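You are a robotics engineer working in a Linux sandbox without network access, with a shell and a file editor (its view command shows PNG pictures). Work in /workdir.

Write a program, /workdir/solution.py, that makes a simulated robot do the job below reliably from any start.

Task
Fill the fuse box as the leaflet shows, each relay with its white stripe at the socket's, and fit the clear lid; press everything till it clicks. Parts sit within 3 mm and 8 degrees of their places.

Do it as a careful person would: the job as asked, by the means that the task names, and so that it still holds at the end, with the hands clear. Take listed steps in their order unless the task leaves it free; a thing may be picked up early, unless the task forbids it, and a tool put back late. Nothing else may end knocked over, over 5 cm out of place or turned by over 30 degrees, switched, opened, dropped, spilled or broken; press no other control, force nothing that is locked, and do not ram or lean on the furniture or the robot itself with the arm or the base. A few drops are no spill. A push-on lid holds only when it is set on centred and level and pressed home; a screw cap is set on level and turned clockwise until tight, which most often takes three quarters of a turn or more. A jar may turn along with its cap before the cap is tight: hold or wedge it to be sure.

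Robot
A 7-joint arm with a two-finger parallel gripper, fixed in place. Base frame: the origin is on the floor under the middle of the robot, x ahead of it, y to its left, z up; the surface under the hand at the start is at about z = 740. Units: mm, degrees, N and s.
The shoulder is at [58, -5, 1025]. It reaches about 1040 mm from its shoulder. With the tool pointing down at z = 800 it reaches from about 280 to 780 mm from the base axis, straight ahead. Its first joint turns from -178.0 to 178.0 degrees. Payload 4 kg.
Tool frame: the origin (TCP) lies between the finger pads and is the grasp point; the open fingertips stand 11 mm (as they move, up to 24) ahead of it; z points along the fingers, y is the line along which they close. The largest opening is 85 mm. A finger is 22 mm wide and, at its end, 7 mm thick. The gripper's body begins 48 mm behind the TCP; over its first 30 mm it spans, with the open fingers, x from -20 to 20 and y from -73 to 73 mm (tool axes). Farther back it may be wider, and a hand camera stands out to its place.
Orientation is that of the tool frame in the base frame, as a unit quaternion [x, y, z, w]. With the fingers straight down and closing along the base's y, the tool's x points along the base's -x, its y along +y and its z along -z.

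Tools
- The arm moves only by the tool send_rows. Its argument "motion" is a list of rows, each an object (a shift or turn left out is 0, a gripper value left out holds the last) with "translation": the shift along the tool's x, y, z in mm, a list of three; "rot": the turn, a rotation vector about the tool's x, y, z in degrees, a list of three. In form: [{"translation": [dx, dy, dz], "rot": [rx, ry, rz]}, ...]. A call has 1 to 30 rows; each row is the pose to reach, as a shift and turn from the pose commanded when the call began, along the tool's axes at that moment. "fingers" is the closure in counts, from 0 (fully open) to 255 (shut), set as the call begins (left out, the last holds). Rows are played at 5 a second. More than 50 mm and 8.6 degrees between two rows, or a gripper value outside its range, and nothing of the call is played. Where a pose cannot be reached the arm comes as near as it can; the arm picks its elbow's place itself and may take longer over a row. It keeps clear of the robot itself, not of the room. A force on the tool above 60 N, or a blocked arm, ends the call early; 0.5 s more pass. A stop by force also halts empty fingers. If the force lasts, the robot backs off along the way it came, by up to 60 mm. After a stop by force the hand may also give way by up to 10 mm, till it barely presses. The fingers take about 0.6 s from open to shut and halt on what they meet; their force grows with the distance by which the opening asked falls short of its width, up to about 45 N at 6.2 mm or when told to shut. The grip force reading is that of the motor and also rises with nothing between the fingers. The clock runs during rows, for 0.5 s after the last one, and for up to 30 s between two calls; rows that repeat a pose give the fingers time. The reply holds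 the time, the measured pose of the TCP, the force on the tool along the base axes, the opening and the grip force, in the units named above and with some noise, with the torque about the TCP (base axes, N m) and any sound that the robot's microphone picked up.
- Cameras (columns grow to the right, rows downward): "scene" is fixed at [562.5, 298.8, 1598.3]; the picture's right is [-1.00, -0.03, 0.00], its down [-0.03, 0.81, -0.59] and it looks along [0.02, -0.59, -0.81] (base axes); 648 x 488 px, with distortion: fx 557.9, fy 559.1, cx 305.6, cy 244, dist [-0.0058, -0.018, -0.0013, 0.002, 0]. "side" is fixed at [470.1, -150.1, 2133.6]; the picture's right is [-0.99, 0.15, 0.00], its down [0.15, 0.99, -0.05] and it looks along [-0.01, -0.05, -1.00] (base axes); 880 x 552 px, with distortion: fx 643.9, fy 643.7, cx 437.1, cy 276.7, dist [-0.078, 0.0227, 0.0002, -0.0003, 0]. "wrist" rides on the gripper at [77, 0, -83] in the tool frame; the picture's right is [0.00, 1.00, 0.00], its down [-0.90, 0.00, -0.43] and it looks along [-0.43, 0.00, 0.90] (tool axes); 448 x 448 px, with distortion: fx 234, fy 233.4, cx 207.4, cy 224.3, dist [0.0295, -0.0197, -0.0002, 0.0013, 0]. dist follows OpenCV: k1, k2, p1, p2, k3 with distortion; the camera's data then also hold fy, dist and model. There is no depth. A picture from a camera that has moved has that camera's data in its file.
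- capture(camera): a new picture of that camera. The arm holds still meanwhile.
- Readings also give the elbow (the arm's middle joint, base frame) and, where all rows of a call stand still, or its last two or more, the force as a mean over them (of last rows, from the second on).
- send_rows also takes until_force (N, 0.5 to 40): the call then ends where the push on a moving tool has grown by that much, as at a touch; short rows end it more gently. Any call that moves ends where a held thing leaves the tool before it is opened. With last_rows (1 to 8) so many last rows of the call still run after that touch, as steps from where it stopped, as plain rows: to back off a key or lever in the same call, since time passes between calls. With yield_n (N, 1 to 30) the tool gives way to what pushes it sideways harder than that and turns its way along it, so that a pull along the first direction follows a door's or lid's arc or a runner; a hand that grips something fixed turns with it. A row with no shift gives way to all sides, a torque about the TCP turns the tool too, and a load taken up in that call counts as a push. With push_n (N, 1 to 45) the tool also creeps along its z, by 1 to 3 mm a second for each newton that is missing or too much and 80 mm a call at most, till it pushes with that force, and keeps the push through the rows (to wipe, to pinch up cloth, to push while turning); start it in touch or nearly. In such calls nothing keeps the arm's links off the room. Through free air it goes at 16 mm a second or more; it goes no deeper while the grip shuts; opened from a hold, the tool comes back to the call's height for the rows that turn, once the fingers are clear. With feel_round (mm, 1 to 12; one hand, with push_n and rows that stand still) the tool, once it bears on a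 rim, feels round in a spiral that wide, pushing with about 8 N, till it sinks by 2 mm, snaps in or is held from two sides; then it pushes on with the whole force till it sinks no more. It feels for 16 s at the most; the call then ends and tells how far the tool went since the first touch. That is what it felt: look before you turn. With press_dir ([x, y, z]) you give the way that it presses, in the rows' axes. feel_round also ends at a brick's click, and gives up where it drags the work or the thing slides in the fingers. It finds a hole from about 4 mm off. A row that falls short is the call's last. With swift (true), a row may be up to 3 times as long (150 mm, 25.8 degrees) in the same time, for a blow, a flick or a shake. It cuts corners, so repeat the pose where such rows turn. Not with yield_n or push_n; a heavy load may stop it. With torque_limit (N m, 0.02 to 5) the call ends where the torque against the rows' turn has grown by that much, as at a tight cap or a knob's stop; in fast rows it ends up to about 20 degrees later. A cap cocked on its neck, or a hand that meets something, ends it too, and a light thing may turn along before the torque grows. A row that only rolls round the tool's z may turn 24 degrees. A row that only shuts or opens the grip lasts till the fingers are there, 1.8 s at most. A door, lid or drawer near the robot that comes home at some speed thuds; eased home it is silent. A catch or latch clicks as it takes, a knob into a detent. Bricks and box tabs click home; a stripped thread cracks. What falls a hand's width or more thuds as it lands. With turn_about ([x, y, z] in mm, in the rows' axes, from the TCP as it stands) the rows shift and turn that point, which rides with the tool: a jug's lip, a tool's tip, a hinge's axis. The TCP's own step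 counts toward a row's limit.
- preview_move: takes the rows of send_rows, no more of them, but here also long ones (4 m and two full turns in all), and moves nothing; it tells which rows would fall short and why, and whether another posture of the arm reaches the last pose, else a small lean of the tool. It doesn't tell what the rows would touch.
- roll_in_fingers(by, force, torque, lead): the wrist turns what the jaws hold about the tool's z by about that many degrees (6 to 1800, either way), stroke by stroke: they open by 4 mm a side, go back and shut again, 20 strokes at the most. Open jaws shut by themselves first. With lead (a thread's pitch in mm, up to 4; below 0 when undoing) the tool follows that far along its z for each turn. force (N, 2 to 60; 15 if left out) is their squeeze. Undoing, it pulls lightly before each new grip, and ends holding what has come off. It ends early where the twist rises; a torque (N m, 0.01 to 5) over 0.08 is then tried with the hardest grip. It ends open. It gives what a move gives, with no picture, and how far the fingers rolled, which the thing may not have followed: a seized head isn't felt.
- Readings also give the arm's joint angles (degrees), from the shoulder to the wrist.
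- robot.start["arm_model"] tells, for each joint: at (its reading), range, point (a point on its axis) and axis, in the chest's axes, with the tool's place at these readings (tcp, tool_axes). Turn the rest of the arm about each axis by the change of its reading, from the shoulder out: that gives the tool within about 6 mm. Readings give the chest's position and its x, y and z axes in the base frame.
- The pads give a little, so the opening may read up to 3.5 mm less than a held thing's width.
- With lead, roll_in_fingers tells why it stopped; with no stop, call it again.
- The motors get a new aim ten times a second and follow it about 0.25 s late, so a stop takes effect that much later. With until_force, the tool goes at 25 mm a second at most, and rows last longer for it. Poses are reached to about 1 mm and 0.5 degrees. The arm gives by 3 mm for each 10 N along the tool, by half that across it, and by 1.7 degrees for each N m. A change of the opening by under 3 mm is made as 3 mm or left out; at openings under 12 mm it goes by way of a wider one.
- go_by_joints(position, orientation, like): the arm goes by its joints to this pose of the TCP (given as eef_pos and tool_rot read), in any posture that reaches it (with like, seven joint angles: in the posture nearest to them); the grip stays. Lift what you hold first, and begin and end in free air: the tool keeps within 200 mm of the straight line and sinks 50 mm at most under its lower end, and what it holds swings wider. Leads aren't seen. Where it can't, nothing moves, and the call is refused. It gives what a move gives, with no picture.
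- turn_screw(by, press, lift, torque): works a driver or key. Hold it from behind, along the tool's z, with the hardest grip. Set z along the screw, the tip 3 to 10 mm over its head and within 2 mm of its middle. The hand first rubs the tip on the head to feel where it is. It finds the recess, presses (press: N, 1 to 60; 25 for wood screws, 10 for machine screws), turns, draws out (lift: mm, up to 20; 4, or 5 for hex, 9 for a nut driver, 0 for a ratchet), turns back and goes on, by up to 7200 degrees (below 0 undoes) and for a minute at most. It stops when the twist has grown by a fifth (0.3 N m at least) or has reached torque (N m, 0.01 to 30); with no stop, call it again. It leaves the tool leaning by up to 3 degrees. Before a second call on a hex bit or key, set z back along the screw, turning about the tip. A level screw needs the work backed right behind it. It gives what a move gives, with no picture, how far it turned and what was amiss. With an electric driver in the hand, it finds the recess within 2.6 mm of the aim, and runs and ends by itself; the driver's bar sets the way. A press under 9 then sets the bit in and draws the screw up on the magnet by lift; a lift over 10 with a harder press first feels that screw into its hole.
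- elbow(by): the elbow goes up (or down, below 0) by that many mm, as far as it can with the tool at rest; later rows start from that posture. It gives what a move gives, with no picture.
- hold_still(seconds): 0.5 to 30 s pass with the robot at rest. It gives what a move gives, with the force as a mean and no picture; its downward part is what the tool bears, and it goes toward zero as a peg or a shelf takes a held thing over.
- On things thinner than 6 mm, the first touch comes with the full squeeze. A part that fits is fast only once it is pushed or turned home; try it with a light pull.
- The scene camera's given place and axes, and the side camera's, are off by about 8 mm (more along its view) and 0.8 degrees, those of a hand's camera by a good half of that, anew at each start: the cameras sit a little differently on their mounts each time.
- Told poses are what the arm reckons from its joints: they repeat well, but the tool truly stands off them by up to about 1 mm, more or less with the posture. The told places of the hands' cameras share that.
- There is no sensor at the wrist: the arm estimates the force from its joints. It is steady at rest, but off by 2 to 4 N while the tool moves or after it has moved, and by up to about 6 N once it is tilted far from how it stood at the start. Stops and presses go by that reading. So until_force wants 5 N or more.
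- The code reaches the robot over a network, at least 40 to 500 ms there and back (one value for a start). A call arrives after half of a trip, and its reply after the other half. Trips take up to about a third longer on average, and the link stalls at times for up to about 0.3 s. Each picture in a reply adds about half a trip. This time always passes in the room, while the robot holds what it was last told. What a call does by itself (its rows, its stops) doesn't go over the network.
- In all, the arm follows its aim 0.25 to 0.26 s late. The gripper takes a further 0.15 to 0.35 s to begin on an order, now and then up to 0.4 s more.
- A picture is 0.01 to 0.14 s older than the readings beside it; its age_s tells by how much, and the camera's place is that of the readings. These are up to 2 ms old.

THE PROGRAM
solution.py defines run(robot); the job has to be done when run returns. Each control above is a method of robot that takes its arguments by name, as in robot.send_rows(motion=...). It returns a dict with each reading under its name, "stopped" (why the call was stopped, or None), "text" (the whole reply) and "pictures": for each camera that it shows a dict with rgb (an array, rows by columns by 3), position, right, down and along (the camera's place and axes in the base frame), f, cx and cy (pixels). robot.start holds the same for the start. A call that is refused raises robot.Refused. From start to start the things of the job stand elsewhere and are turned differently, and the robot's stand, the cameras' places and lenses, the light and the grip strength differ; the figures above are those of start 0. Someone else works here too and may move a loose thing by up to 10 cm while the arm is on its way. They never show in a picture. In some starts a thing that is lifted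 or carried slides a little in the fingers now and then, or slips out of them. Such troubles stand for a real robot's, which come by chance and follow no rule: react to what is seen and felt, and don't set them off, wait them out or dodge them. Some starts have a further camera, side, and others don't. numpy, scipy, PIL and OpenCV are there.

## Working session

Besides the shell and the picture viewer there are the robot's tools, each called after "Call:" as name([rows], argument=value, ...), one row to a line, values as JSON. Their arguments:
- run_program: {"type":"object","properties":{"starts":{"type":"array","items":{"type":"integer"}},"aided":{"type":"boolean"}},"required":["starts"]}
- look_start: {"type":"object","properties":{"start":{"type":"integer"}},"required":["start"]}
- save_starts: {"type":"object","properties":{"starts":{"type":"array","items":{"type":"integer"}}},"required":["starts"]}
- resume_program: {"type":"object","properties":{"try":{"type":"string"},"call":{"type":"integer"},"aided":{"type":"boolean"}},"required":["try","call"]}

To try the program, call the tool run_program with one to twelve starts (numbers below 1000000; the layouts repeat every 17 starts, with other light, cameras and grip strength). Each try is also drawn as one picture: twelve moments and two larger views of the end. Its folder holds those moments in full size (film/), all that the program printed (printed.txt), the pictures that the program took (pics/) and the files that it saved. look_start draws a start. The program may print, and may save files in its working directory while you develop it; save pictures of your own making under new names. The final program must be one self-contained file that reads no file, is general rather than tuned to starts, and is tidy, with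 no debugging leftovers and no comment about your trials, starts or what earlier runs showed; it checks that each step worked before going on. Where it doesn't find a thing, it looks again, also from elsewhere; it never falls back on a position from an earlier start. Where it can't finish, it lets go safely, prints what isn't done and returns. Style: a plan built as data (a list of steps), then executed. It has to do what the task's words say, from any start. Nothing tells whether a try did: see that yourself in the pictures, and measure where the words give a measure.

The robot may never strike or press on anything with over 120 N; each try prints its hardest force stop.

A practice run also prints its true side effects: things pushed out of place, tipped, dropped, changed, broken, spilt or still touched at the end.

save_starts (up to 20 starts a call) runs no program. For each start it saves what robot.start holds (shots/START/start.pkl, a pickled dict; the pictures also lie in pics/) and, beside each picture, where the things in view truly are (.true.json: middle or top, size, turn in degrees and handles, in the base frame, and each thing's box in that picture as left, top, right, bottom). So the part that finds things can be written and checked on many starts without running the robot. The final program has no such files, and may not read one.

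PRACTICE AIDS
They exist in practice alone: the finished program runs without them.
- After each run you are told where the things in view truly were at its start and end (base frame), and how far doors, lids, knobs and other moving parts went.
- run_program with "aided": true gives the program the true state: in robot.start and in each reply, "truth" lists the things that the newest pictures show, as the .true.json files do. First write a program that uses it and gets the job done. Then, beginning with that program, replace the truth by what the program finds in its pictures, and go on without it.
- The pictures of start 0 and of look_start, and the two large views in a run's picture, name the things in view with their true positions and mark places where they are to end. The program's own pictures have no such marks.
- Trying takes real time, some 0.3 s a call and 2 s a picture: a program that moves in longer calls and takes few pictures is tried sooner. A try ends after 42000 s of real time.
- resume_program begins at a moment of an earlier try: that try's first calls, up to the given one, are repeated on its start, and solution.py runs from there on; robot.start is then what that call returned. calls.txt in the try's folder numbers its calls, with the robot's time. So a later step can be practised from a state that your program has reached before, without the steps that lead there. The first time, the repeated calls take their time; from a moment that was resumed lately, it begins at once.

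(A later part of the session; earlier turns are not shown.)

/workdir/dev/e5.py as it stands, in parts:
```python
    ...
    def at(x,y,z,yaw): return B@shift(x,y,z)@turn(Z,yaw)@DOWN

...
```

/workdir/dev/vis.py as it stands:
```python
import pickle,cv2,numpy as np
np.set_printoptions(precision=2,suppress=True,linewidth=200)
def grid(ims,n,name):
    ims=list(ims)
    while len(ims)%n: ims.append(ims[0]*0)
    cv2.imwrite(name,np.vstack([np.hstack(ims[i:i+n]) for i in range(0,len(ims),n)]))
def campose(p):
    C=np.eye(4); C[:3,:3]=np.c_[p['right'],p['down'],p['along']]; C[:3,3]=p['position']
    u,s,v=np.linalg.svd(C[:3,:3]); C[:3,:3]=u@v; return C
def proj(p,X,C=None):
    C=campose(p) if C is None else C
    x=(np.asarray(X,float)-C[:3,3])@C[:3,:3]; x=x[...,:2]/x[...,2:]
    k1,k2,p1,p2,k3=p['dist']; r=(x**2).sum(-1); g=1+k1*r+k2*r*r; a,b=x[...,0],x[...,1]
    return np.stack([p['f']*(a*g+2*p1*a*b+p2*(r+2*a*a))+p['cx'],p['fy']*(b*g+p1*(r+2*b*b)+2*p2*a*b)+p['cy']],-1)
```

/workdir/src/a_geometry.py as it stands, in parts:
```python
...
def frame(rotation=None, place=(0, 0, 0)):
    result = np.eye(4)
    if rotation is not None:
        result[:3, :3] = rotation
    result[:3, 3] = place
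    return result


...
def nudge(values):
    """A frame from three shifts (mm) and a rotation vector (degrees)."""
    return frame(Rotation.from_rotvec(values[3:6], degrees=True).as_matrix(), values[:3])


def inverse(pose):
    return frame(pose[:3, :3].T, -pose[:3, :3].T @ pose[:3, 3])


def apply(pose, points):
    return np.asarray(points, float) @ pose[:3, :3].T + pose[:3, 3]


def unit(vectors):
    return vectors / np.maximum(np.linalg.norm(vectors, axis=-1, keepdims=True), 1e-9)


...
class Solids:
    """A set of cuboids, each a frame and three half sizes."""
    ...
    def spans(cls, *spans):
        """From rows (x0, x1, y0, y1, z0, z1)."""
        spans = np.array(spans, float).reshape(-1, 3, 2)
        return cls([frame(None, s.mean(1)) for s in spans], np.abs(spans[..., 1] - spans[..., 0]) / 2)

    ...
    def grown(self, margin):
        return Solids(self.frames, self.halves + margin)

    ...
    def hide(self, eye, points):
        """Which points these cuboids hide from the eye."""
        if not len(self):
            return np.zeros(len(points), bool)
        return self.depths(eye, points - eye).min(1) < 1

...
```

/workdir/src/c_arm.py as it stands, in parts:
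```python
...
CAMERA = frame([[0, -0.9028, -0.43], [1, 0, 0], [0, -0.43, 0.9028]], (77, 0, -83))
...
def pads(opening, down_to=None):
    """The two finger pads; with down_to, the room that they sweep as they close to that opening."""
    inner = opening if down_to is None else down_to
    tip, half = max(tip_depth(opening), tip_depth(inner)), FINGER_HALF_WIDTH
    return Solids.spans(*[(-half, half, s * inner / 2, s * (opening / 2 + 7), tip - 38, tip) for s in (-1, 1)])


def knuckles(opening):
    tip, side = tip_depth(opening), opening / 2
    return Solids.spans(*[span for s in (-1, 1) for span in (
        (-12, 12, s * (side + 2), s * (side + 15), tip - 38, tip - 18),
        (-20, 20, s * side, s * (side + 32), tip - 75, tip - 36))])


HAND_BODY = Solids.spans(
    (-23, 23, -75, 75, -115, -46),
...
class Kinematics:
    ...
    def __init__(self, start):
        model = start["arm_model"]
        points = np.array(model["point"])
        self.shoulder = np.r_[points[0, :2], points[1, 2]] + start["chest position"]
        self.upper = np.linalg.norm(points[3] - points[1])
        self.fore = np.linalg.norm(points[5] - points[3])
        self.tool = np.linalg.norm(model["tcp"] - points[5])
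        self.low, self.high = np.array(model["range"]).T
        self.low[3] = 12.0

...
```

View /workdir/v/a.png

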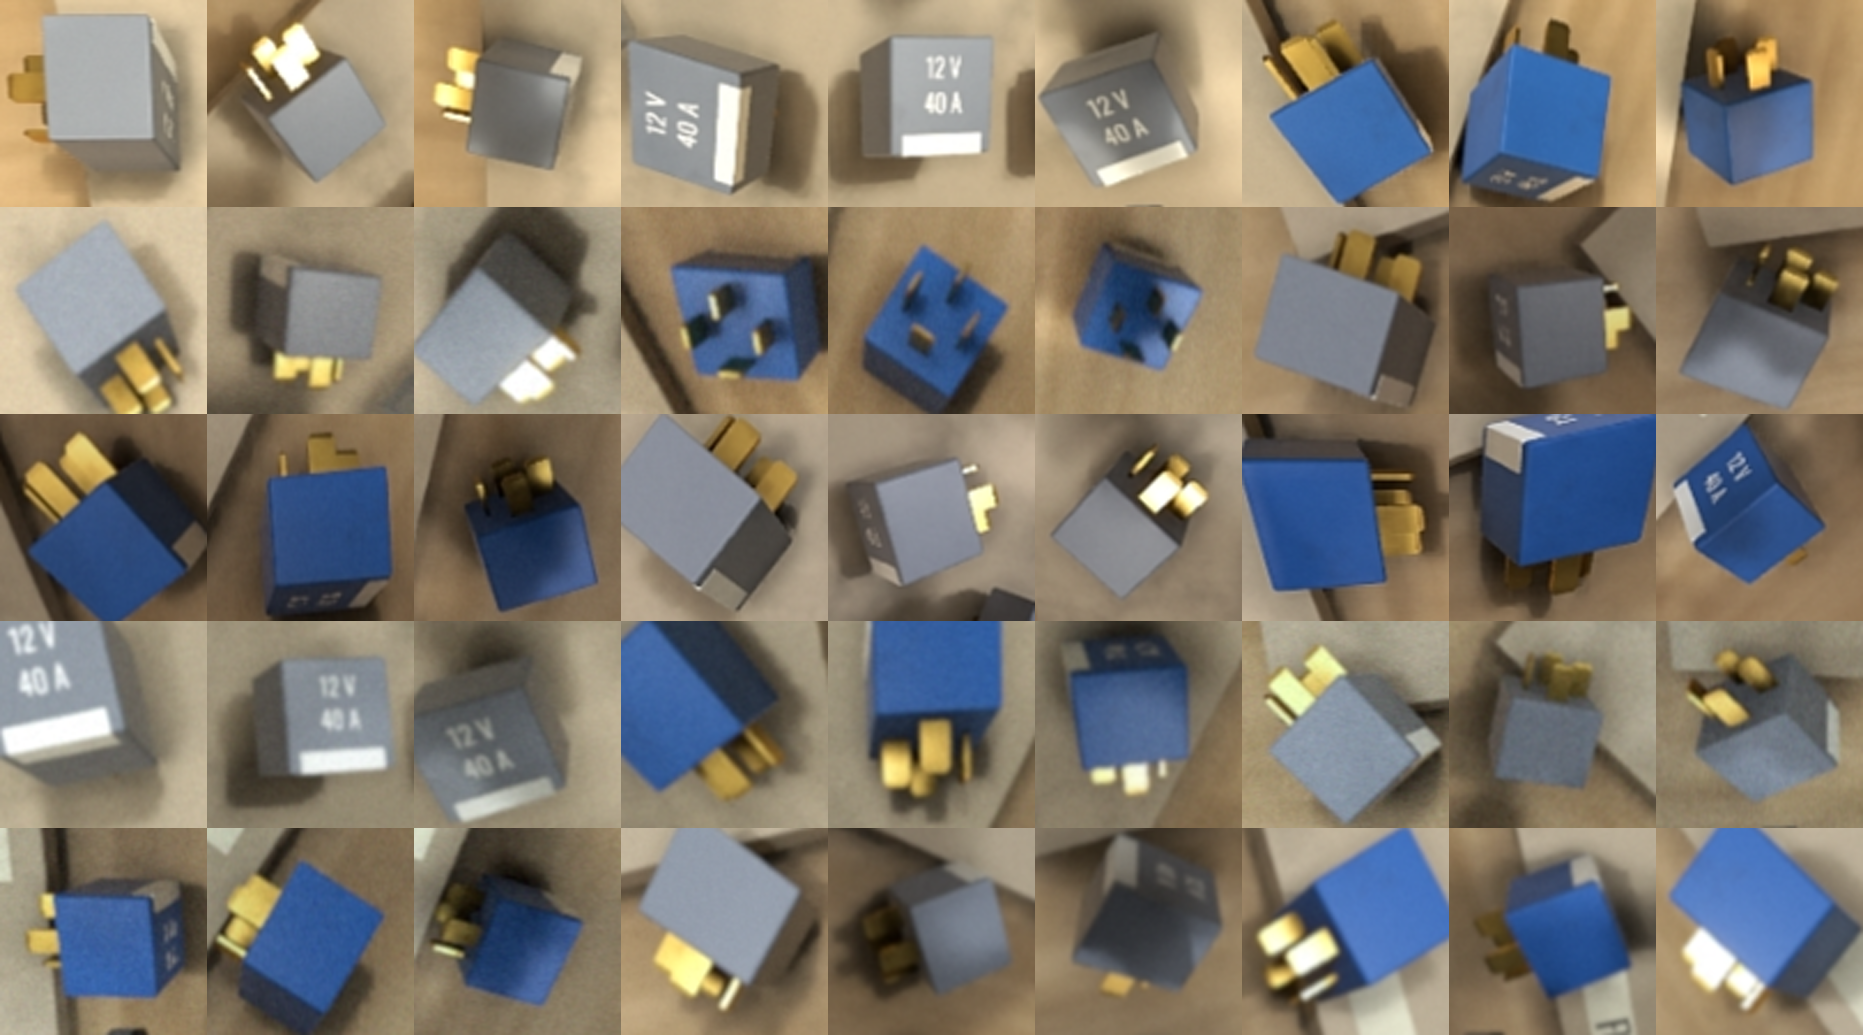

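```bash
cd /workdir; cat > src/c_pictures.py <<'E'


# ---------------------------------------------------------------- pictures


def sample(image, pixels):
    """Interpolated values of an image at pixels (..., 2)."""
    flat = pixels.reshape(-1, 2).astype(np.float32)
    padded = np.resize(flat, (len(flat) // 1024 + 1, 1024, 2))
    values = cv2.remap(image, padded, None, cv2.INTER_LINEAR, borderMode=cv2.BORDER_REPLICATE)
    return values.reshape(-1, *image.shape[2:])[:len(flat)].reshape(pixels.shape[:-1] + image.shape[2:])


class View:
    """One picture and the camera that took it."""

    def __init__(self, picture, opening=None):
        self.rgb = np.asarray(picture["rgb"], np.float32)
        self.focal = np.array([picture["f"], picture.get("fy", picture["f"])])
        self.centre = np.array([picture["cx"], picture["cy"]])
        self.dist = np.array(picture.get("dist", np.zeros(5)), float)
        axes = np.column_stack([picture["right"], picture["down"], picture["along"]])
        self.pose = frame(Rotation.from_matrix(axes).as_matrix(), picture["position"])
        self.clear = np.zeros(self.rgb.shape[:2], np.float32)
        self.clear[3:-3, 3:-3] = 1
        if opening is not None:
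            self.cover((pads(opening).grown(0.5) + knuckles(opening) + PALM).at(inverse(CAMERA)))

    @property
    def eye(self):
        return self.pose[:3, 3]

    def pixels(self, points):
        """Where points, given in the camera's frame, lie in the picture."""
        depth = np.maximum(points[..., 2], 1.0)
        x, y = np.clip(points[..., 0] / depth, -1.3, 1.3), np.clip(points[..., 1] / depth, -1.3, 1.3)
        k1, k2, p1, p2, k3 = self.dist
        r = x * x + y * y
        gain = 1 + r * (k1 + r * (k2 + r * k3))
        return np.stack([x * gain + 2 * p1 * x * y + p2 * (r + 2 * x * x),
                         y * gain + 2 * p2 * x * y + p1 * (r + 2 * y * y)], -1) * self.focal + self.centre

    def project(self, points):
        return self.pixels(apply(inverse(self.pose), points))

    def cover(self, solids):
        """Marks as hidden what lies behind these cuboids, given in the camera's frame."""
        for corners in solids.corners():
            outline = cv2.convexHull(np.round(self.pixels(corners)).astype(np.int32))
            cv2.fillConvexPoly(self.clear, outline, 0.0)

    def find_edges(self, shape, seen, reach, hiders):
        """Looks across the shape's edges, seen at that pose in the camera's frame, for the true ones."""
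        points = apply(seen, shape.edge_points)
        pixels = self.pixels(points)
        along = self.pixels(points + shape.edge_lines @ seen[:3, :3].T) - pixels
        hidden = (shape.solids.grown(-0.15) + hiders).at(seen).hide(np.zeros(3), points)
        index = np.flatnonzero(~hidden & (sample(self.clear, pixels) > 0.99) & (np.hypot(*along.T) > 0.15))
        pixels, along = pixels[index], unit(along[index])
        across = along[:, ::-1] * (1, -1)
        steps = np.arange(-reach - 1, reach + 1.01, 0.25)
        line = pixels[:, None] + steps[:, None] * across[:, None]
        profile = np.mean([sample(self.rgb, line + k * along[:, None]) for k in (-1.0, 0.0, 1.0)], 0)
        slope = np.linalg.norm(profile[:, 6:] - profile[:, :-6], axis=-1)
        peak = (slope[:, 1:-1] >= slope[:, 2:]) & (slope[:, 1:-1] >= slope[:, :-2])
        merit = peak * slope[:, 1:-1] * np.exp(-(steps[4:-4] / reach) ** 2) * (sample(self.clear, line[:, 4:-4]) > 0.99)
        row, best = np.arange(len(index)), merit.argmax(1)
        before, strength, after = (slope[row, best + k] for k in range(3))
        offset = steps[4:-4][best] + 0.125 * (after - before) / np.maximum(2 * strength - before - after, 1e-3)
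        weight = (merit[row, best] > 0) * strength ** 2 / (strength ** 2 + 25 ** 2)
        return index, pixels + np.clip(offset, -reach, reach)[:, None] * across, across, weight


class Shape:
    """Cuboids and flat marks, with points along their edges."""

    def __init__(self, spans, marks=(), spacing=2.0):
        self.solids = Solids.spans(*spans)
        points, lines = [], []
        for span in np.array([*spans, *marks], float).reshape(-1, 3, 2):
            for axis, (low, high) in enumerate(span):
                count = round((high - low) / spacing)
                stations = [set(limits) for limits in span]
                stations[axis] = low + (np.arange(count) + 0.5) * (high - low) / max(count, 1)
                points += list(itertools.product(*stations))
                lines += [np.eye(3)[axis]] * (len(points) - len(lines))
        self.edge_points, self.edge_lines = np.array(points), np.array(lines)


def fit_edges(shape, views, relate, spread, reaches, hiders=Solids()):
    """Fits the values x, so that the shape at the poses relate(x), one per camera, meets the pictures' edges.

    Returns them and the share of the visible edges that is then borne out.
    """
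    x = np.zeros(len(spread))
    for reach in reaches:
        found = [view.find_edges(shape, seen, reach, hiders) for view, seen in zip(views, relate(x))]
        weight = np.concatenate([match[3] for match in found])

        def misses(values):
            return np.concatenate([((view.pixels(apply(seen, shape.edge_points[index])) - pixels) * across).sum(1)
                                   for view, seen, (index, pixels, across, _) in zip(views, relate(values), found)])

        for _ in range(3):
            miss = misses(x)
            slopes = np.column_stack([(misses(x + 0.01 * step) - miss) / 0.01 for step in np.eye(len(x))])
            trust = weight / (1 + (miss / (0.3 * reach)) ** 2)
            prior = np.diag(1 / np.square(spread))
            x = x - np.linalg.solve(slopes.T * trust @ slopes + prior, slopes.T @ (trust * miss) + prior @ x)
    return x, (weight * np.exp(-misses(x) ** 2)).sum() / max(len(weight), 20)
E
git init -q 2>/dev/null; mv src/c_arm.py src/b_arm.py
python - <<'E'
s=open('src/b_arm.py').read()
s=s.replace("HAND_BODY = Solids.spans(","PALM = Solids.spans((-21, 21, -64, 64, -85, -47), (-21, 38, -38, 38, -85, -66))\nHAND_BODY = Solids.spans(")
open('src/b_arm.py','w').write(s)
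E
cat > dev/lib.py <<'E'
import sys,glob,pickle,time,json; sys.path.insert(0,'/workdir/dev')
from vis import grid
for f in sorted(glob.glob('/workdir/src/*.py')): exec(compile(open(f).read(),f,'exec'))
np.set_printoptions(precision=2,suppress=True,linewidth=200)
def toolpose(l): return frame(Rotation.from_quat(l['tool_rot']).as_matrix(),l['eef_pos'])
def draw(view,items,scale=3,crop=None):
    im=(view.rgb*(0.6+0.4*view.clear[...,None]))[...,::-1].astype(np.uint8)
    im=cv2.resize(im,None,fx=scale,fy=scale,interpolation=cv2.INTER_CUBIC)
    for shape,pose,col in items:
        seen=inverse(view.pose)@pose
        idx=view.find_edges(shape,seen,1.5,Solids())[0]
        for u in view.pixels(apply(seen,shape.edge_points[idx])):
            cv2.circle(im,tuple(np.round((u+.5)*scale-.5).astype(int).tolist()),0 if scale<3 else 1,col,-1)
    if crop is not None:
        c,r=crop; u=(view.project(c)+.5)*scale
        im=cv2.getRectSubPix(im,(int(2*r*scale),)*2,tuple(map(float,u)))
    return im
E
cat > /tmp/a.py <<'E'
from lib import *
log=pickle.load(open('runs/004_start5/log.pkl','rb'))
print(type(log),len(log)); 
if isinstance(log,tuple): print([type(x) for x in log]); log=log[-1]
print([l['tag'] for l in log])
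ims=[]
for l in log:
    if l['tag'].startswith('fingers'):
        v=View(l['pictures']['wrist'],l['opening']); ims.append(np.clip(v.rgb*2*(0.5+0.5*v.clear[...,None]*np.array([1,1,1]))+(1-v.clear[...,None])*(40,0,0),0,255).astype(np.uint8)[...,::-1])
grid(ims,4,'v/a.png')
E
PYTHONPATH=dev python /tmp/a.py
```

```text
Traceback (most recent call last):
  File "/tmp/a.py", line 1, in <module>
    from lib import *
  File "/workdir/dev/lib.py", line 2, in <module>
    from vis import grid
  File "/workdir/dev/vis.py", line 1, in <module>
    import pickle,cv2,numpy as np
ModuleNotFoundError: No module named 'cv2'
```

View /workdir/v/a.png

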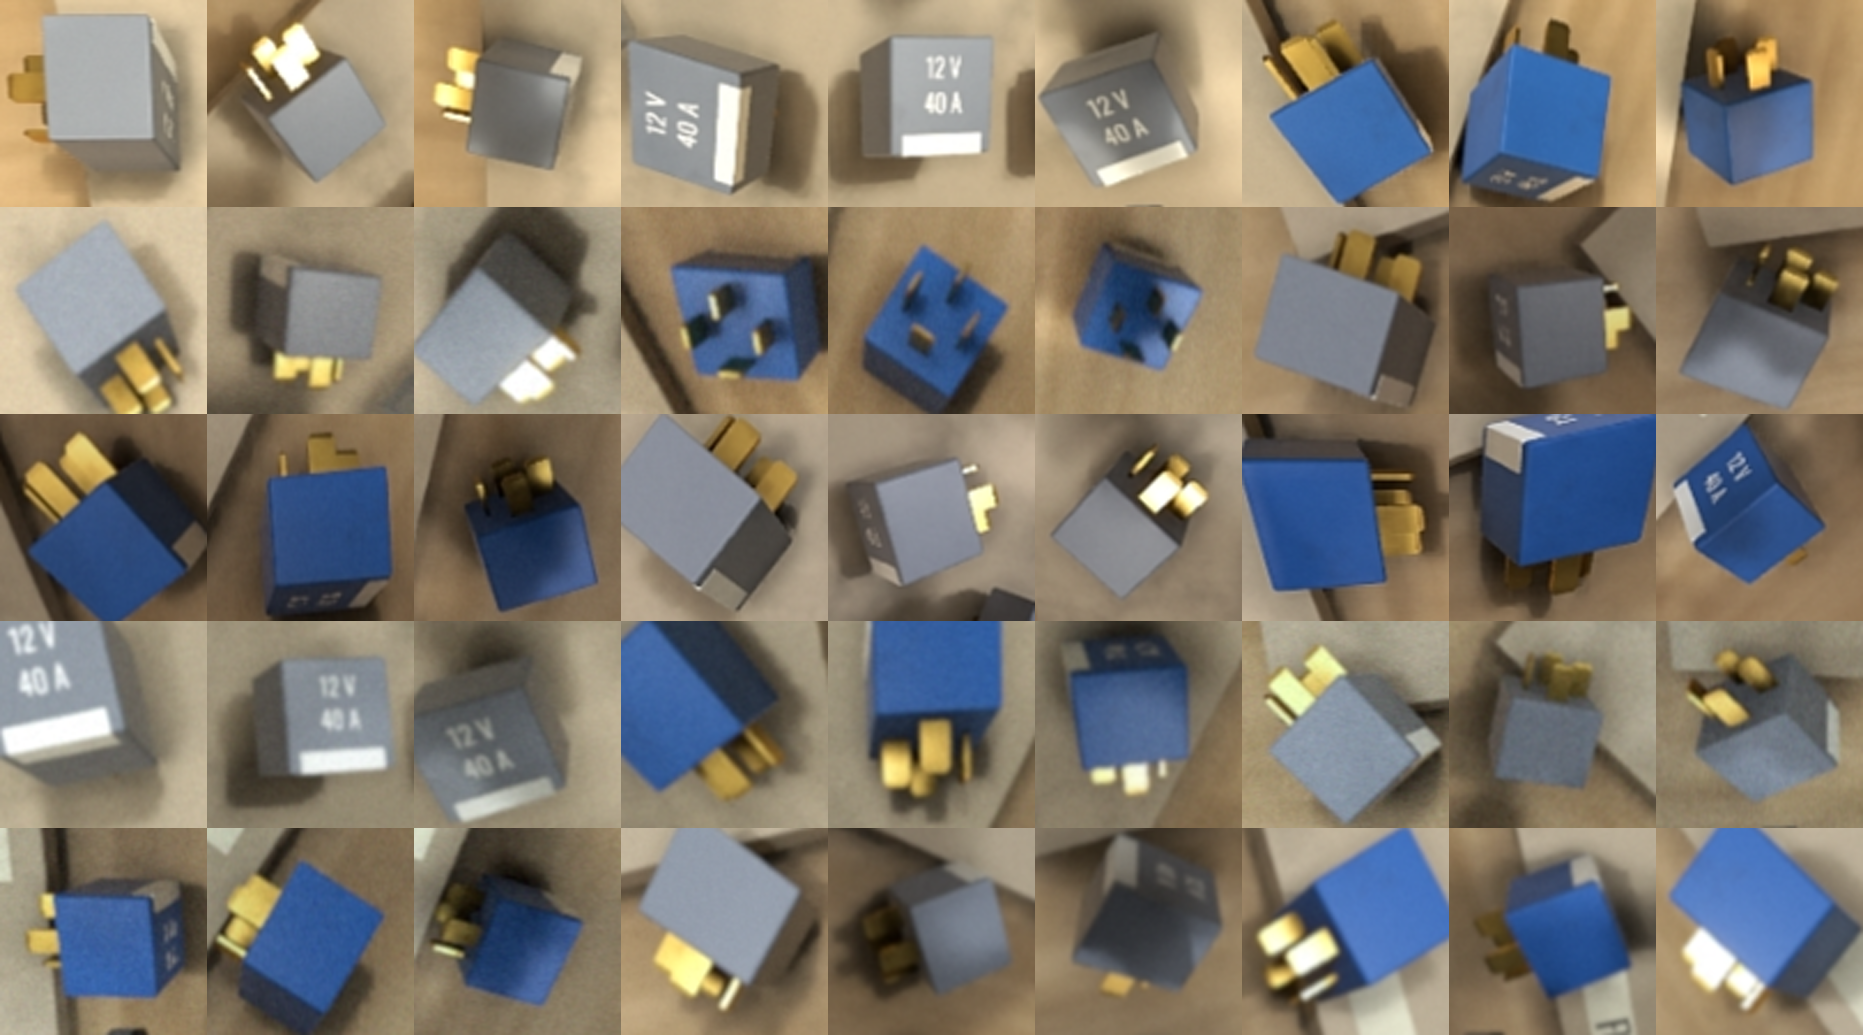

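```bash
cd /workdir; cp /tmp/a.py dev/t.py; python dev/t.py
```

```text
<class 'list'> 67
['', '', '', 'box', '', '', 'box', 'box', 'box', 'box', '', '', 'box', 'box', 'box', 'box', '', '', 'box', 'box', 'box', 'box', '', '', 'box', 'box', 'box', 'box', '', '', 'box', 'box', 'box', 'box', '', '', 'box', 'box', 'box', 'box', 'box', 'box', 'hand', 'hand', 'hand', 'hand', 'hand', 'hand', 'hand', 'hand', 'hand', 'hand', 'hand', 'hand', 'hand', 'hand', 'hand', 'hand', 'fingers0', 'fingers60', 'fingers100', 'fingers130', 'fingers160', 'fingers190', 'fingers210', 'fingers230', 'fingers255']
```

View /workdir/v/a.png

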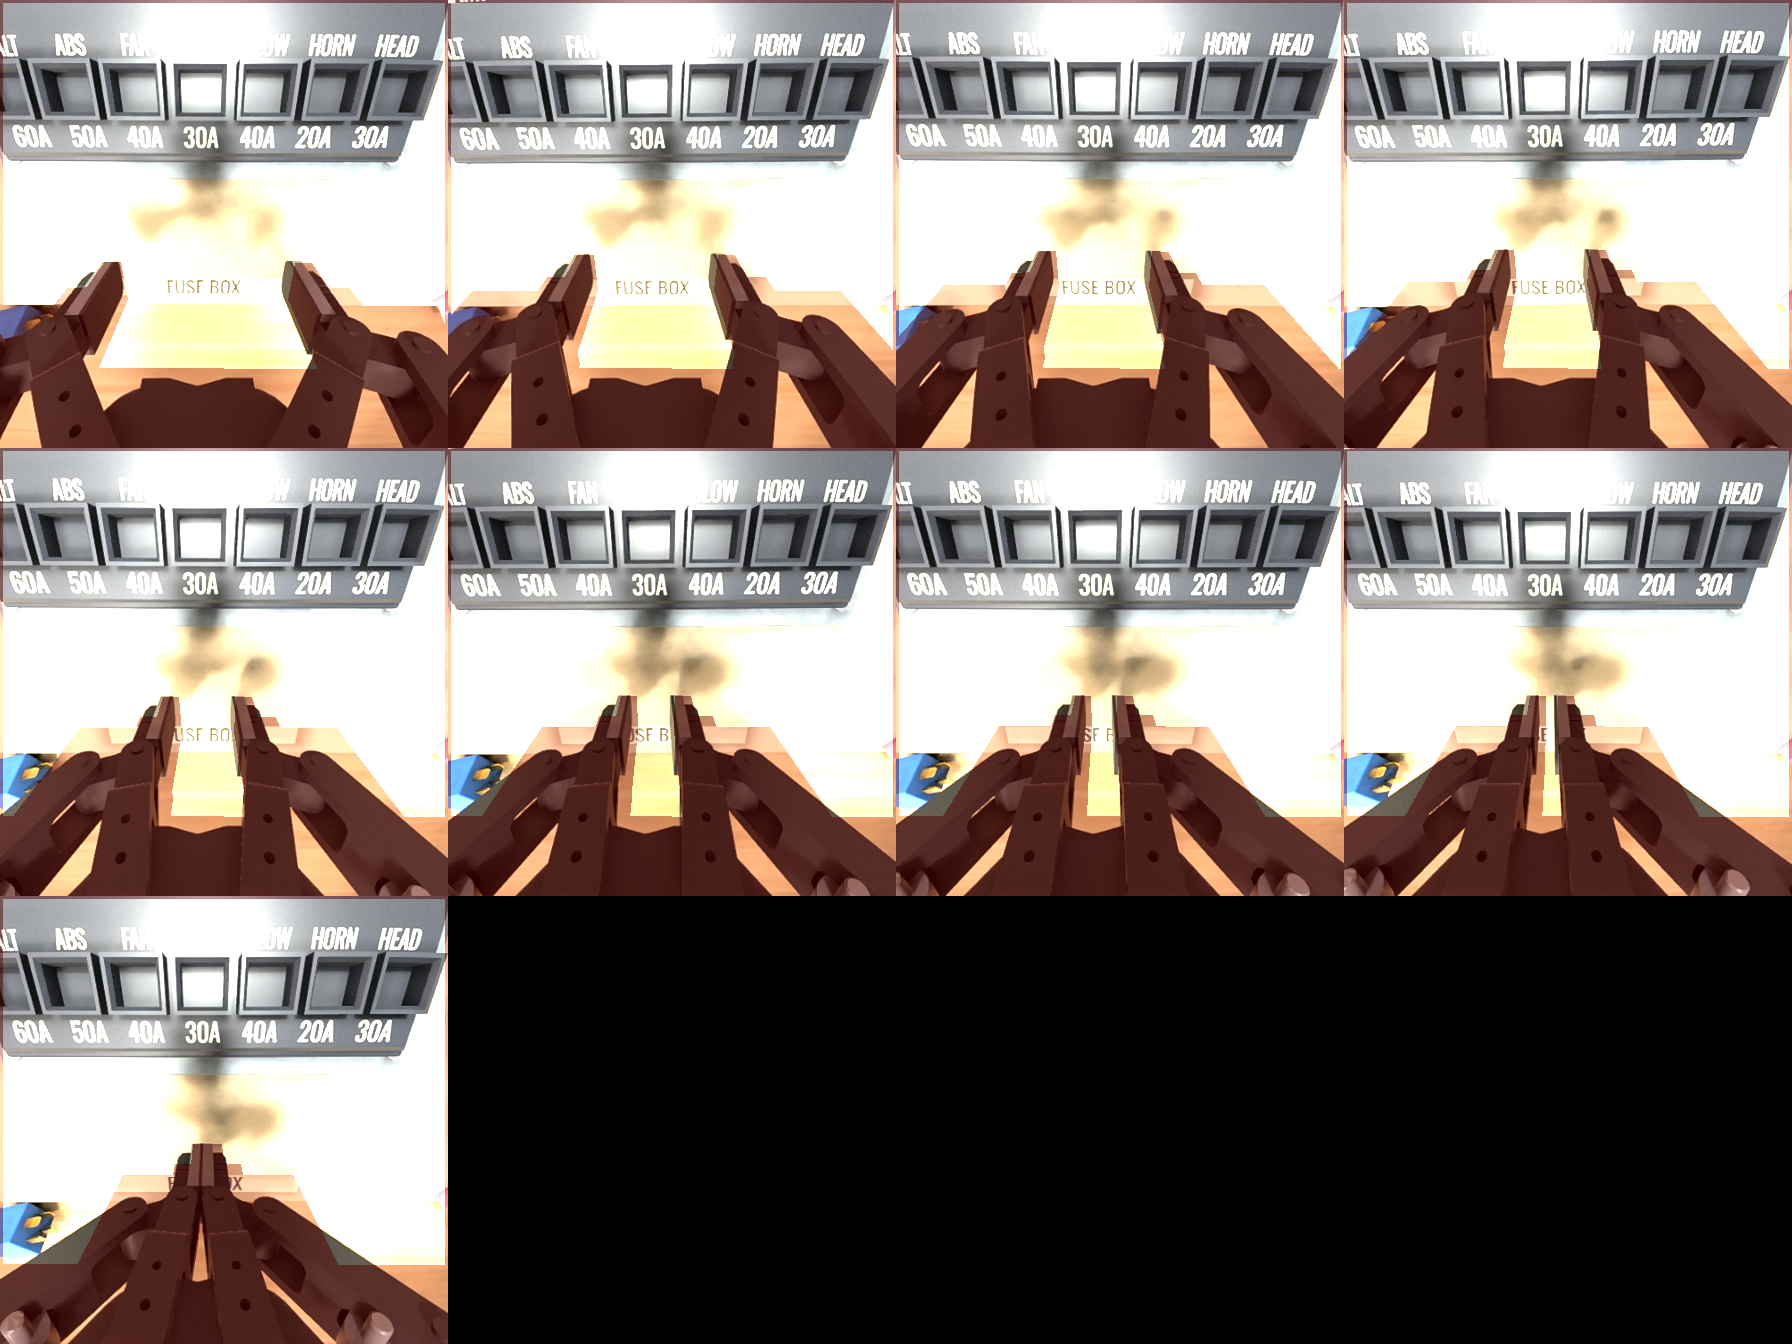

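```bash
cd /workdir; python - <<'E'
s=open('src/b_arm.py').read()
s=s.replace("PALM = Solids.spans((-21, 21, -64, 64, -85, -47), (-21, 38, -38, 38, -85, -66))","PALM = Solids.spans((-21, 21, -80, 80, -85, -44), (-21, 38, -80, 80, -85, -62))")
open('src/b_arm.py','w').write(s)
E
cat > dev/t.py <<'E'
from lib import *
log=pickle.load(open('runs/004_start5/log.pkl','rb'))
log=[l for l in log if l['tag']=='box']
B=pickle.load(open('data/5.pkl','rb'))[0]
views=[View(l['pictures']['wrist'],l['opening']) for l in log]
off=np.mean([v.eye-(toolpose(l)@CAMERA)[:3,3] for v,l in zip(views,log)],0); print(off)
for v in views: v.pose[:3,3]-=off
RX=(-57,-19,19,57); FX=range(-66,67,22)
BOX=Shape([(-102,102,-64,64,0,6),(-85,85,-52,52,6,26),(-81,81,-48,48,26,32)]+[(x-17.2,x+17.2,9.8,44.2,32,56) for x in RX]+[(x-9.8,x+9.8,-34.8,-17.2,32,42) for x in FX],
  [m for x in RX for m in((x-11.2,x+11.2,9.8,11.8,56,56),(x-11.2,x+11.2,9.8,9.8,50,56))],3.0)
t=time.time()
M=nudge(np.r_[3.2,2.8,-5.9,0,0,0])
rel=lambda x:[inverse(v.pose@M@nudge(x[6:]))@B@nudge(x[:6]) for v in views]
x,s=fit_edges(BOX,views,rel,[10,10,10,1,1,3,5,5,5,1,1,1],(4,3,2,1.5,1.5))
print(x,s,time.time()-t)
B=B@nudge(x[:6]); M=M@nudge(x[6:])
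for v in views:
    v.pose=v.pose@M
    y,s=fit_edges(BOX,[v],lambda x:[inverse(v.pose)@B@nudge(np.r_[x,0,0,0])],[1,1,1],(1.5,1.5)); v.pose[:3,3]-=B[:3,:3]@y; print(y,round(s,2),end=';')
pickle.dump((B,views),open('dev/box5.pkl','wb'))
grid([draw(views[i],[(BOX,B,(0,0,255))],3,(B[:3,3]+(0,0,25),150)) for i in (1,7,14,20)],2,'v/a.png')
E
python dev/t.py
```

```text
[ 0.91  0.87 -0.05]
[ 0.25  0.92  1.21  0.72  0.04 -0.04 -0.21 -0.35 -0.44  0.    0.09  0.1 ] 0.5474279651007213 2.190683603286743
[-0.11 -0.05 -0.27] 0.56;[0.09 0.09 0.02] 0.56;[ 0.11  0.06 -0.24] 0.55;[-0.16 -0.28 -0.44] 0.55;[-0.37 -0.18 -0.71] 0.61;[-0.1  -0.16  0.51] 0.56;[ 0.08 -0.01  0.06] 0.57;[ 0.02 -0.02  0.21] 0.58;[ 0.01 -0.13  0.36] 0.59;[-0.02 -0.13 -0.31] 0.57;[ 0.23  0.09 -0.03] 0.56;[-0.15  0.01 -0.06] 0.59;[-0.21 -0.21 -0.3 ] 0.61;[ 0.1   0.01 -0.34] 0.59;[ 0.24 -0.04  0.39] 0.58;[-0.18 -0.14 -0.32] 0.63;[-0.17 -0.06 -0.22] 0.57;[0.07 0.2  0.08] 0.56;[ 0.21 -0.16 -0.43] 0.53;[-0.18  0.01 -0.47] 0.56;[-0.06  0.3  -0.39] 0.55;[0.   0.18 0.02] 0.53;[0.08 0.12 0.04] 0.51;[-0.06  0.    0.08] 0.52;[-0.31  0.31 -0.35] 0.53;[ 0.03 -0.07  0.02] 0.47;[ 0.3   0.02 -0.09] 0.5;
```

View /workdir/v/a.png

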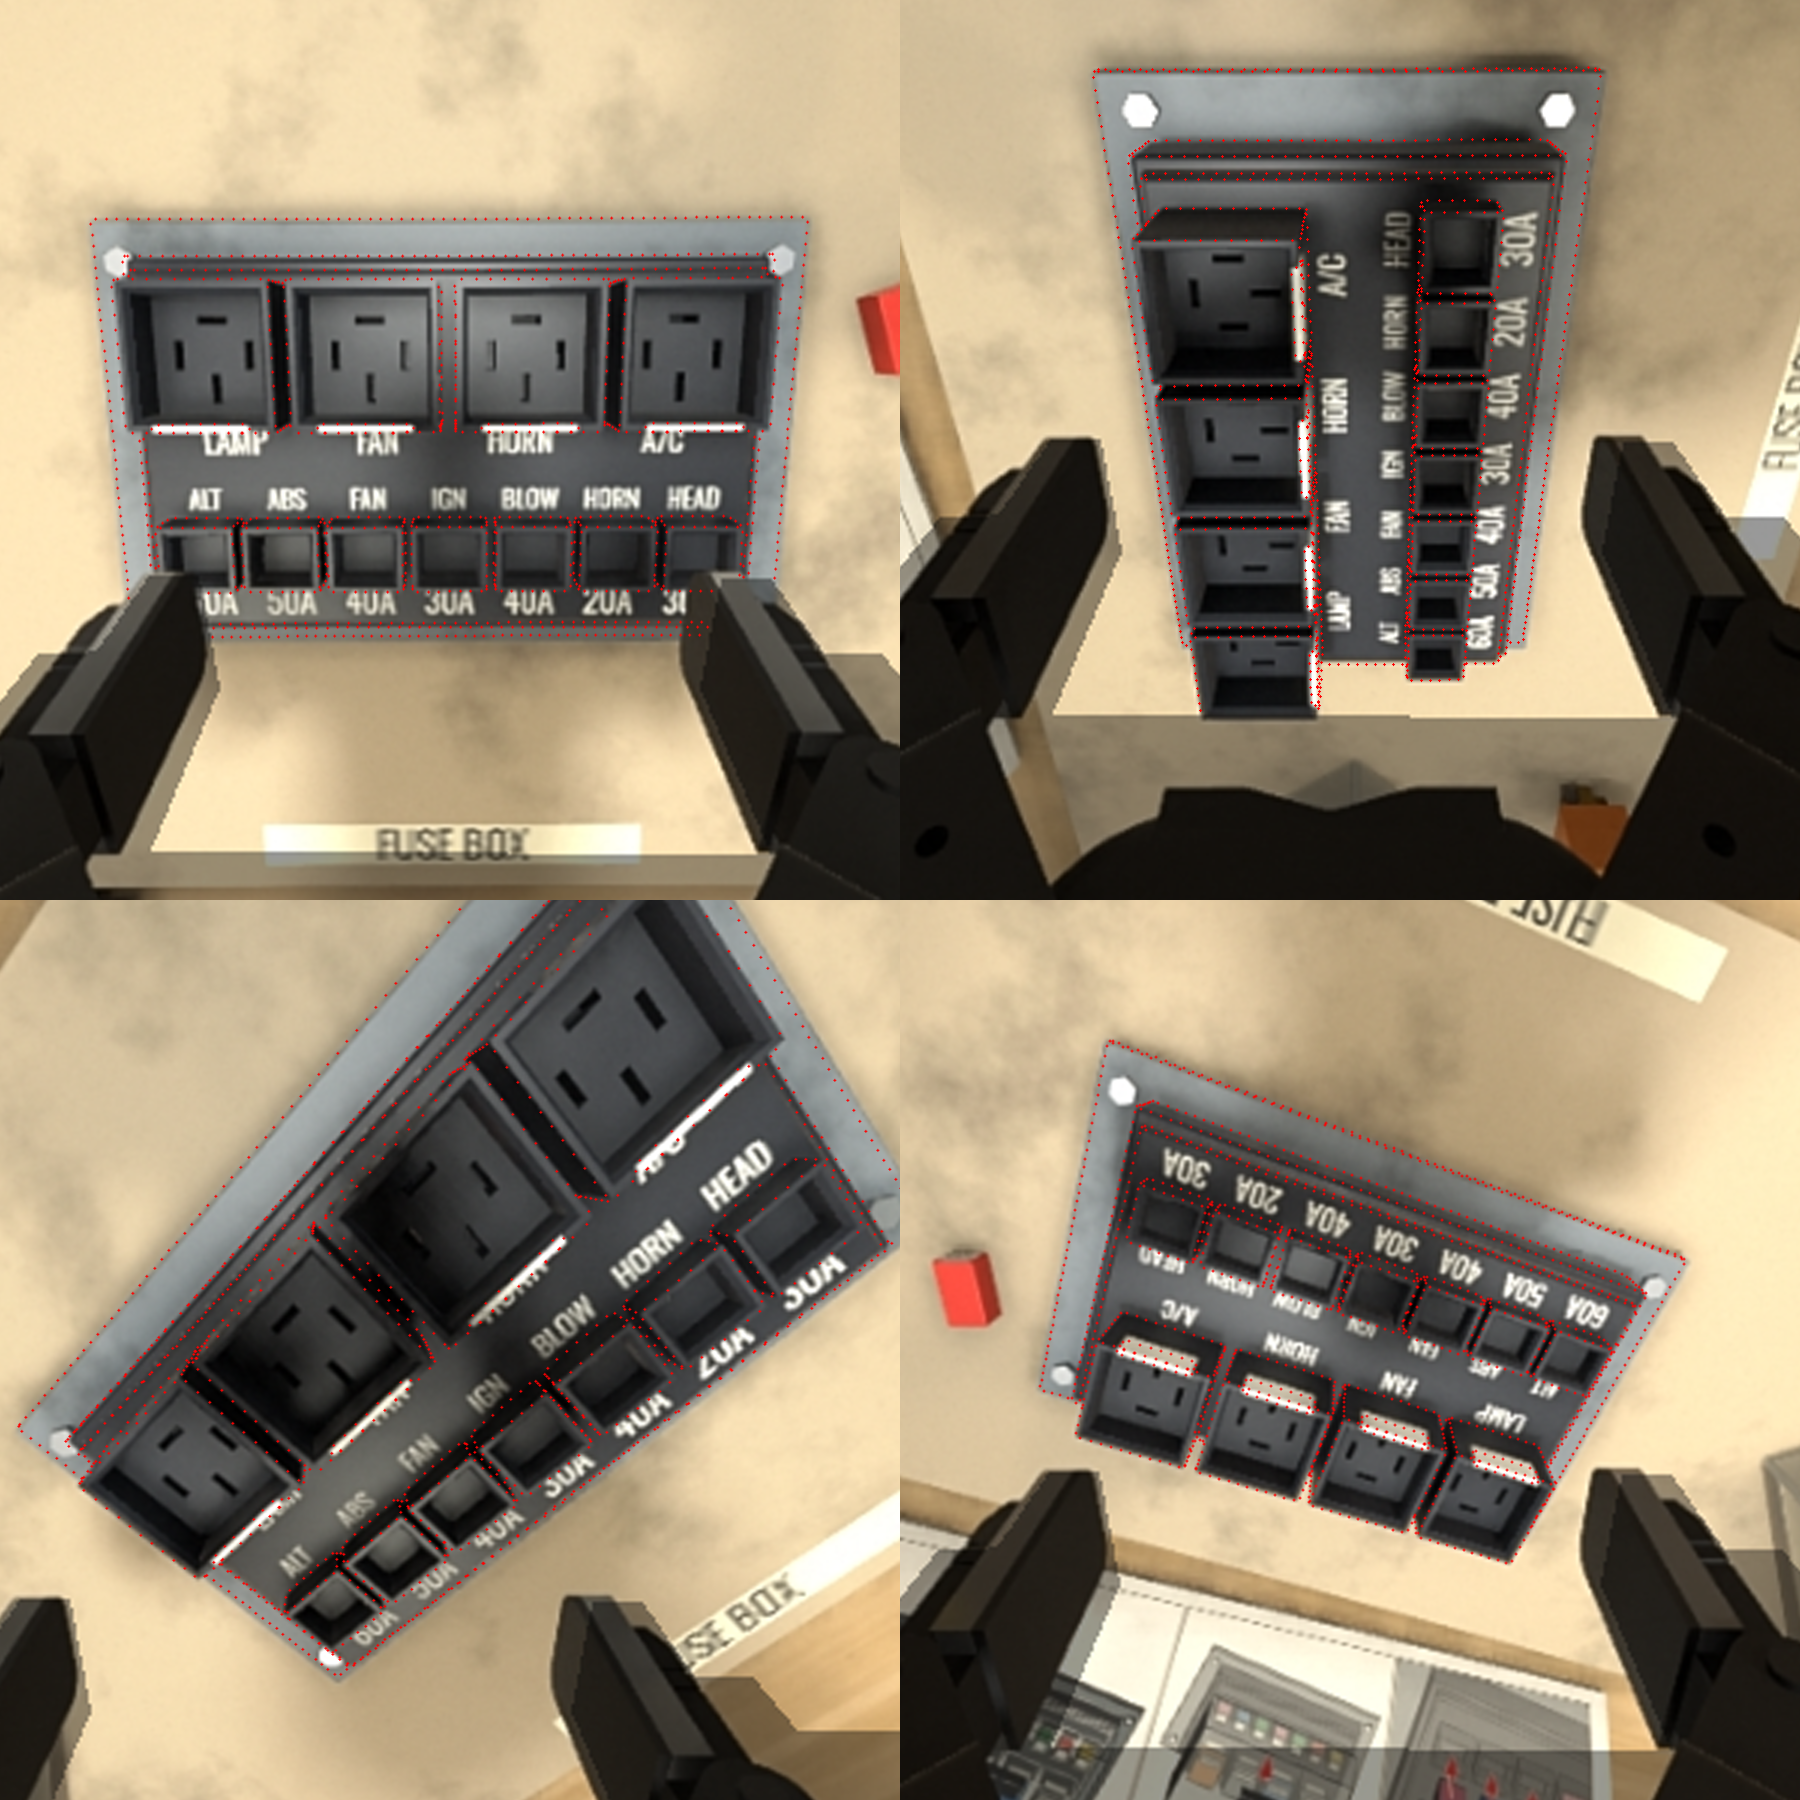

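```bash
cd /workdir; cat > dev/dims.py <<'E'
from lib import *
def refine(make,p0,views,poses,iters=6,reach=1.5,free=None,spacing=2.0):
    """poses(z)-> list of seen; p0 dict"""
    names=list(p0); p=np.array([p0[n] for n in names],float); z=np.zeros(len(free))
    for it in range(iters):
        sh=Shape(*make(**dict(zip(names,p))),spacing)
        D=[]
        for k in range(len(p)):
            q=p.copy(); q[k]+=1e-6; s2=Shape(*make(**dict(zip(names,q))),spacing); D.append((s2.edge_points-sh.edge_points)/1e-6)
        D=np.array(D)
        found=[v.find_edges(sh,s,reach,Solids()) for v,s in zip(views,poses(z))]
        w=np.concatenate([f[3] for f in found])
        def mis(dp,zz):
            P=sh.edge_points+np.tensordot(dp,D,1)
            return np.concatenate([((v.pixels(apply(s,P[f[0]]))-f[1])*f[2]).sum(1) for v,s,f in zip(views,poses(zz),found)])
        n=len(p); m=mis(np.zeros(n),z)
        J=np.column_stack([(mis(e[:n]*.01,z+e[n:]*.01)-m)/.01 for e in np.eye(n+len(z))])
        t=w/(1+(m/.5)**2); pr=np.diag(np.r_[np.ones(n)*.5,1/np.square(free)])
        d=-np.linalg.solve(J.T*t@J+pr,J.T@(t*m)+pr@np.r_[np.zeros(n),z]); p+=d[:n]; z+=d[n:]
    print({k:round(float(v),2) for k,v in zip(names,p)},'support',(w*np.exp(-m**2)).mean().round(3)); return dict(zip(names,p)),z
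E
cat > dev/t.py <<'E'
from dims import *
def make(px,py,pz,bx,by,bz,dx,dy,dz,rh,ry,rz,rp,fx,fy,fc,fz,fp,sh,s0,s1,sz):
    RX=np.array((-1.5,-.5,.5,1.5))*rp; FX=np.arange(-3,4)*fp
    return ([(-px,px,-py,py,0,pz),(-bx,bx,-by,by,pz,bz),(-dx,dx,-dy,dy,bz,dz)]+[(x-rh,x+rh,ry-rh,ry+rh,dz,rz) for x in RX]+[(x-fx,x+fx,fc-fy,fc+fy,dz,fz) for x in FX],
     [m for x in RX for m in((x-sh,x+sh,s0,s1,rz,rz),(x-sh,x+sh,ry-rh,ry-rh,sz,rz))])
p0=dict(px=102,py=64,pz=6,bx=85,by=52,bz=26,dx=81,dy=48,dz=32,rh=17.2,ry=27,rz=56,rp=38,fx=9.8,fy=8.8,fc=-26,fz=42,fp=22,sh=11.2,s0=9.8,s1=11.8,sz=48)
for name in ('runs/004_start5/log.pkl',)+tuple(f'data/{s}.pkl' for s in (6,10,11,13,14,15)):
    log=pickle.load(open(name,'rb'))
    if 'runs' in name: B=pickle.load(open('data/5.pkl','rb'))[0]
    else: B,_,log=log
    log=[l for l in log if l['tag']=='box']
    views=[View(l['pictures']['wrist'],l['opening']) for l in log]
    off=np.mean([v.eye-(toolpose(l)@CAMERA)[:3,3] for v,l in zip(views,log)],0)
    for v in views: v.pose[:3,3]-=off
    rel=lambda x:[inverse(v.pose@nudge(x[4:]))@B@nudge(np.r_[x[:3],0,0,x[3]]) for v in views]
    sp=[10,10,10,3,5,5,5,1,1,1]
    sh=Shape(*make(**p0),3); x,s=fit_edges(Shape(make(**p0)[0][:1]+[(-85,85,-52,52,6,32),(-74,74,10,44,32,56)],(),3),views,rel,sp,(12,8,5,3))
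    x0=x; x,s=fit_edges(sh,views,lambda x:rel(x+x0),sp,(3,2,1.5)); x0=x0+x
    print(name,off,x0,round(s,2))
    p,z=refine(make,p0,views,lambda z:rel(z+x0),free=sp,spacing=3.1); print(x0+z)
E
python dev/t.py
```

```text
runs/004_start5/log.pkl [ 0.91  0.87 -0.05] [ 0.42  0.97  0.39 -0.03  5.25  1.93 -7.24 -0.02 -0.57 -0.21] 0.45
{'px': 101.58, 'py': 63.89, 'pz': 7.13, 'bx': 84.46, 'by': 51.66, 'bz': 24.33, 'dx': 80.07, 'dy': 48.01, 'dz': 30.2, 'rh': 17.04, 'ry': 26.64, 'rz': 54.88, 'rp': 37.95, 'fx': 9.84, 'fy': 8.37, 'fc': -25.88, 'fz': 40.19, 'fp': 21.99, 'sh': 11.11, 's0': 9.35, 's1': 11.27, 'sz': 45.44} support 0.6
[ 0.31  0.67  2.6  -0.04  3.12  2.52 -6.04  0.03  0.06  0.07]
data/6.pkl [-1.22  0.8  -0.06] [ 1.63  1.09 -8.68 -3.34  2.17 -1.62 -7.25 -0.01 -0.51  2.99] 0.32
{'px': 101.71, 'py': 64.83, 'pz': 7.68, 'bx': 85.15, 'by': 53.01, 'bz': 23.23, 'dx': 81.65, 'dy': 46.14, 'dz': 32.59, 'rh': 16.96, 'ry': 26.95, 'rz': 54.35, 'rp': 38.0, 'fx': 9.86, 'fy': 9.31, 'fc': -25.39, 'fz': 41.12, 'fp': 22.02, 'sh': 10.96, 's0': 9.74, 's1': 12.27, 'sz': 51.24} support 0.395
[ 1.92  0.56 -5.8  -3.83  2.57 -1.69 -8.84 -0.17 -0.6   3.53]
data/10.pkl [ 0.34 -1.19 -0.09] [ -0.72   3.59 -15.72   0.44  -4.8   -3.71   0.49   0.2    0.79  -0.78] 0.35
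{'px': 103.89, 'py': 65.61, 'pz': 2.44, 'bx': 85.51, 'by': 52.02, 'bz': 30.04, 'dx': 81.72, 'dy': 48.53, 'dz': 34.11, 'rh': 17.08, 'ry': 27.25, 'rz': 57.18, 'rp': 38.45, 'fx': 9.5, 'fy': 8.79, 'fc': -26.96, 'fz': 43.63, 'fp': 22.19, 'sh': 10.59, 's0': 9.96, 's1': 10.66, 'sz': 42.51} support 0.401
[ -0.97   3.63 -16.66   1.02  -4.19  -3.27  -1.37   0.26   0.6   -1.29]
data/11.pkl [ 0.91  0.22 -0.16] [ -1.44   3.48 -16.98   1.01   2.98  -1.03   5.93  -0.07  -0.88  -1.49] 0.38
{'px': 104.02, 'py': 64.3, 'pz': 5.66, 'bx': 86.0, 'by': 51.69, 'bz': 28.72, 'dx': 82.3, 'dy': 49.38, 'dz': 31.5, 'rh': 17.32, 'ry': 27.42, 'rz': 55.46, 'rp': 38.57, 'fx': 9.86, 'fy': 8.96, 'fc': -27.07, 'fz': 41.74, 'fp': 22.32, 'sh': 11.61, 's0': 10.03, 's1': 10.66, 'sz': 46.89} support 0.426
[ -1.42   3.84 -17.12   0.59   3.75  -1.26   3.82  -0.11  -1.13  -0.96]
data/13.pkl [ 1.12 -0.89 -0.18] [  0.18   3.51 -10.55  -0.23   1.45   1.17   4.07   0.73  -0.11   0.86] 0.27
{'px': 101.91, 'py': 63.25, 'pz': 3.52, 'bx': 84.54, 'by': 52.3, 'bz': 24.19, 'dx': 79.01, 'dy': 46.85, 'dz': 33.08, 'rh': 16.98, 'ry': 27.1, 'rz': 54.43, 'rp': 37.76, 'fx': 9.8, 'fy': 8.96, 'fc': -26.62, 'fz': 41.37, 'fp': 21.98, 'sh': 10.58, 's0': 10.01, 's1': 12.34, 'sz': 53.53} support 0.312
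[ 0.06  3.09 -8.67  0.1   1.    1.73  4.77  0.85  0.02  0.57]
data/14.pkl [ 0.51  1.05 -0.16] [-0.29  2.7  -9.99 -0.71  8.94 -0.9  -5.53 -0.33 -1.86  0.19] 0.31
{'px': 102.03, 'py': 64.46, 'pz': 5.94, 'bx': 85.08, 'by': 52.63, 'bz': 26.82, 'dx': 81.51, 'dy': 47.42, 'dz': 32.34, 'rh': 16.83, 'ry': 26.89, 'rz': 56.68, 'rp': 37.95, 'fx': 9.73, 'fy': 9.43, 'fc': -25.8, 'fz': 41.94, 'fp': 22.03, 'sh': 11.68, 's0': 9.83, 's1': 11.54, 'sz': 46.33} support 0.347
[-0.26  2.39 -9.14 -0.61  8.79 -0.91 -6.4  -0.41 -1.78  0.07]
data/15.pkl [-0.54 -1.09 -0.22] [ -2.13   2.85 -15.     1.43   4.1   -0.2   -0.1    0.11  -0.58  -2.69] 0.26
{'px': 102.95, 'py': 64.47, 'pz': 5.74, 'bx': 85.23, 'by': 51.68, 'bz': 27.32, 'dx': 81.56, 'dy': 48.41, 'dz': 31.61, 'rh': 17.25, 'ry': 27.35, 'rz': 55.74, 'rp': 37.92, 'fx': 9.98, 'fy': 8.72, 'fc': -26.24, 'fz': 41.77, 'fp': 21.93, 'sh': 11.06, 's0': 10.14, 's1': 11.41, 'sz': 47.85} support 0.274
[ -2.43   2.73 -14.61   2.07   3.75  -0.32  -1.31   0.06  -0.47  -3.36]
```

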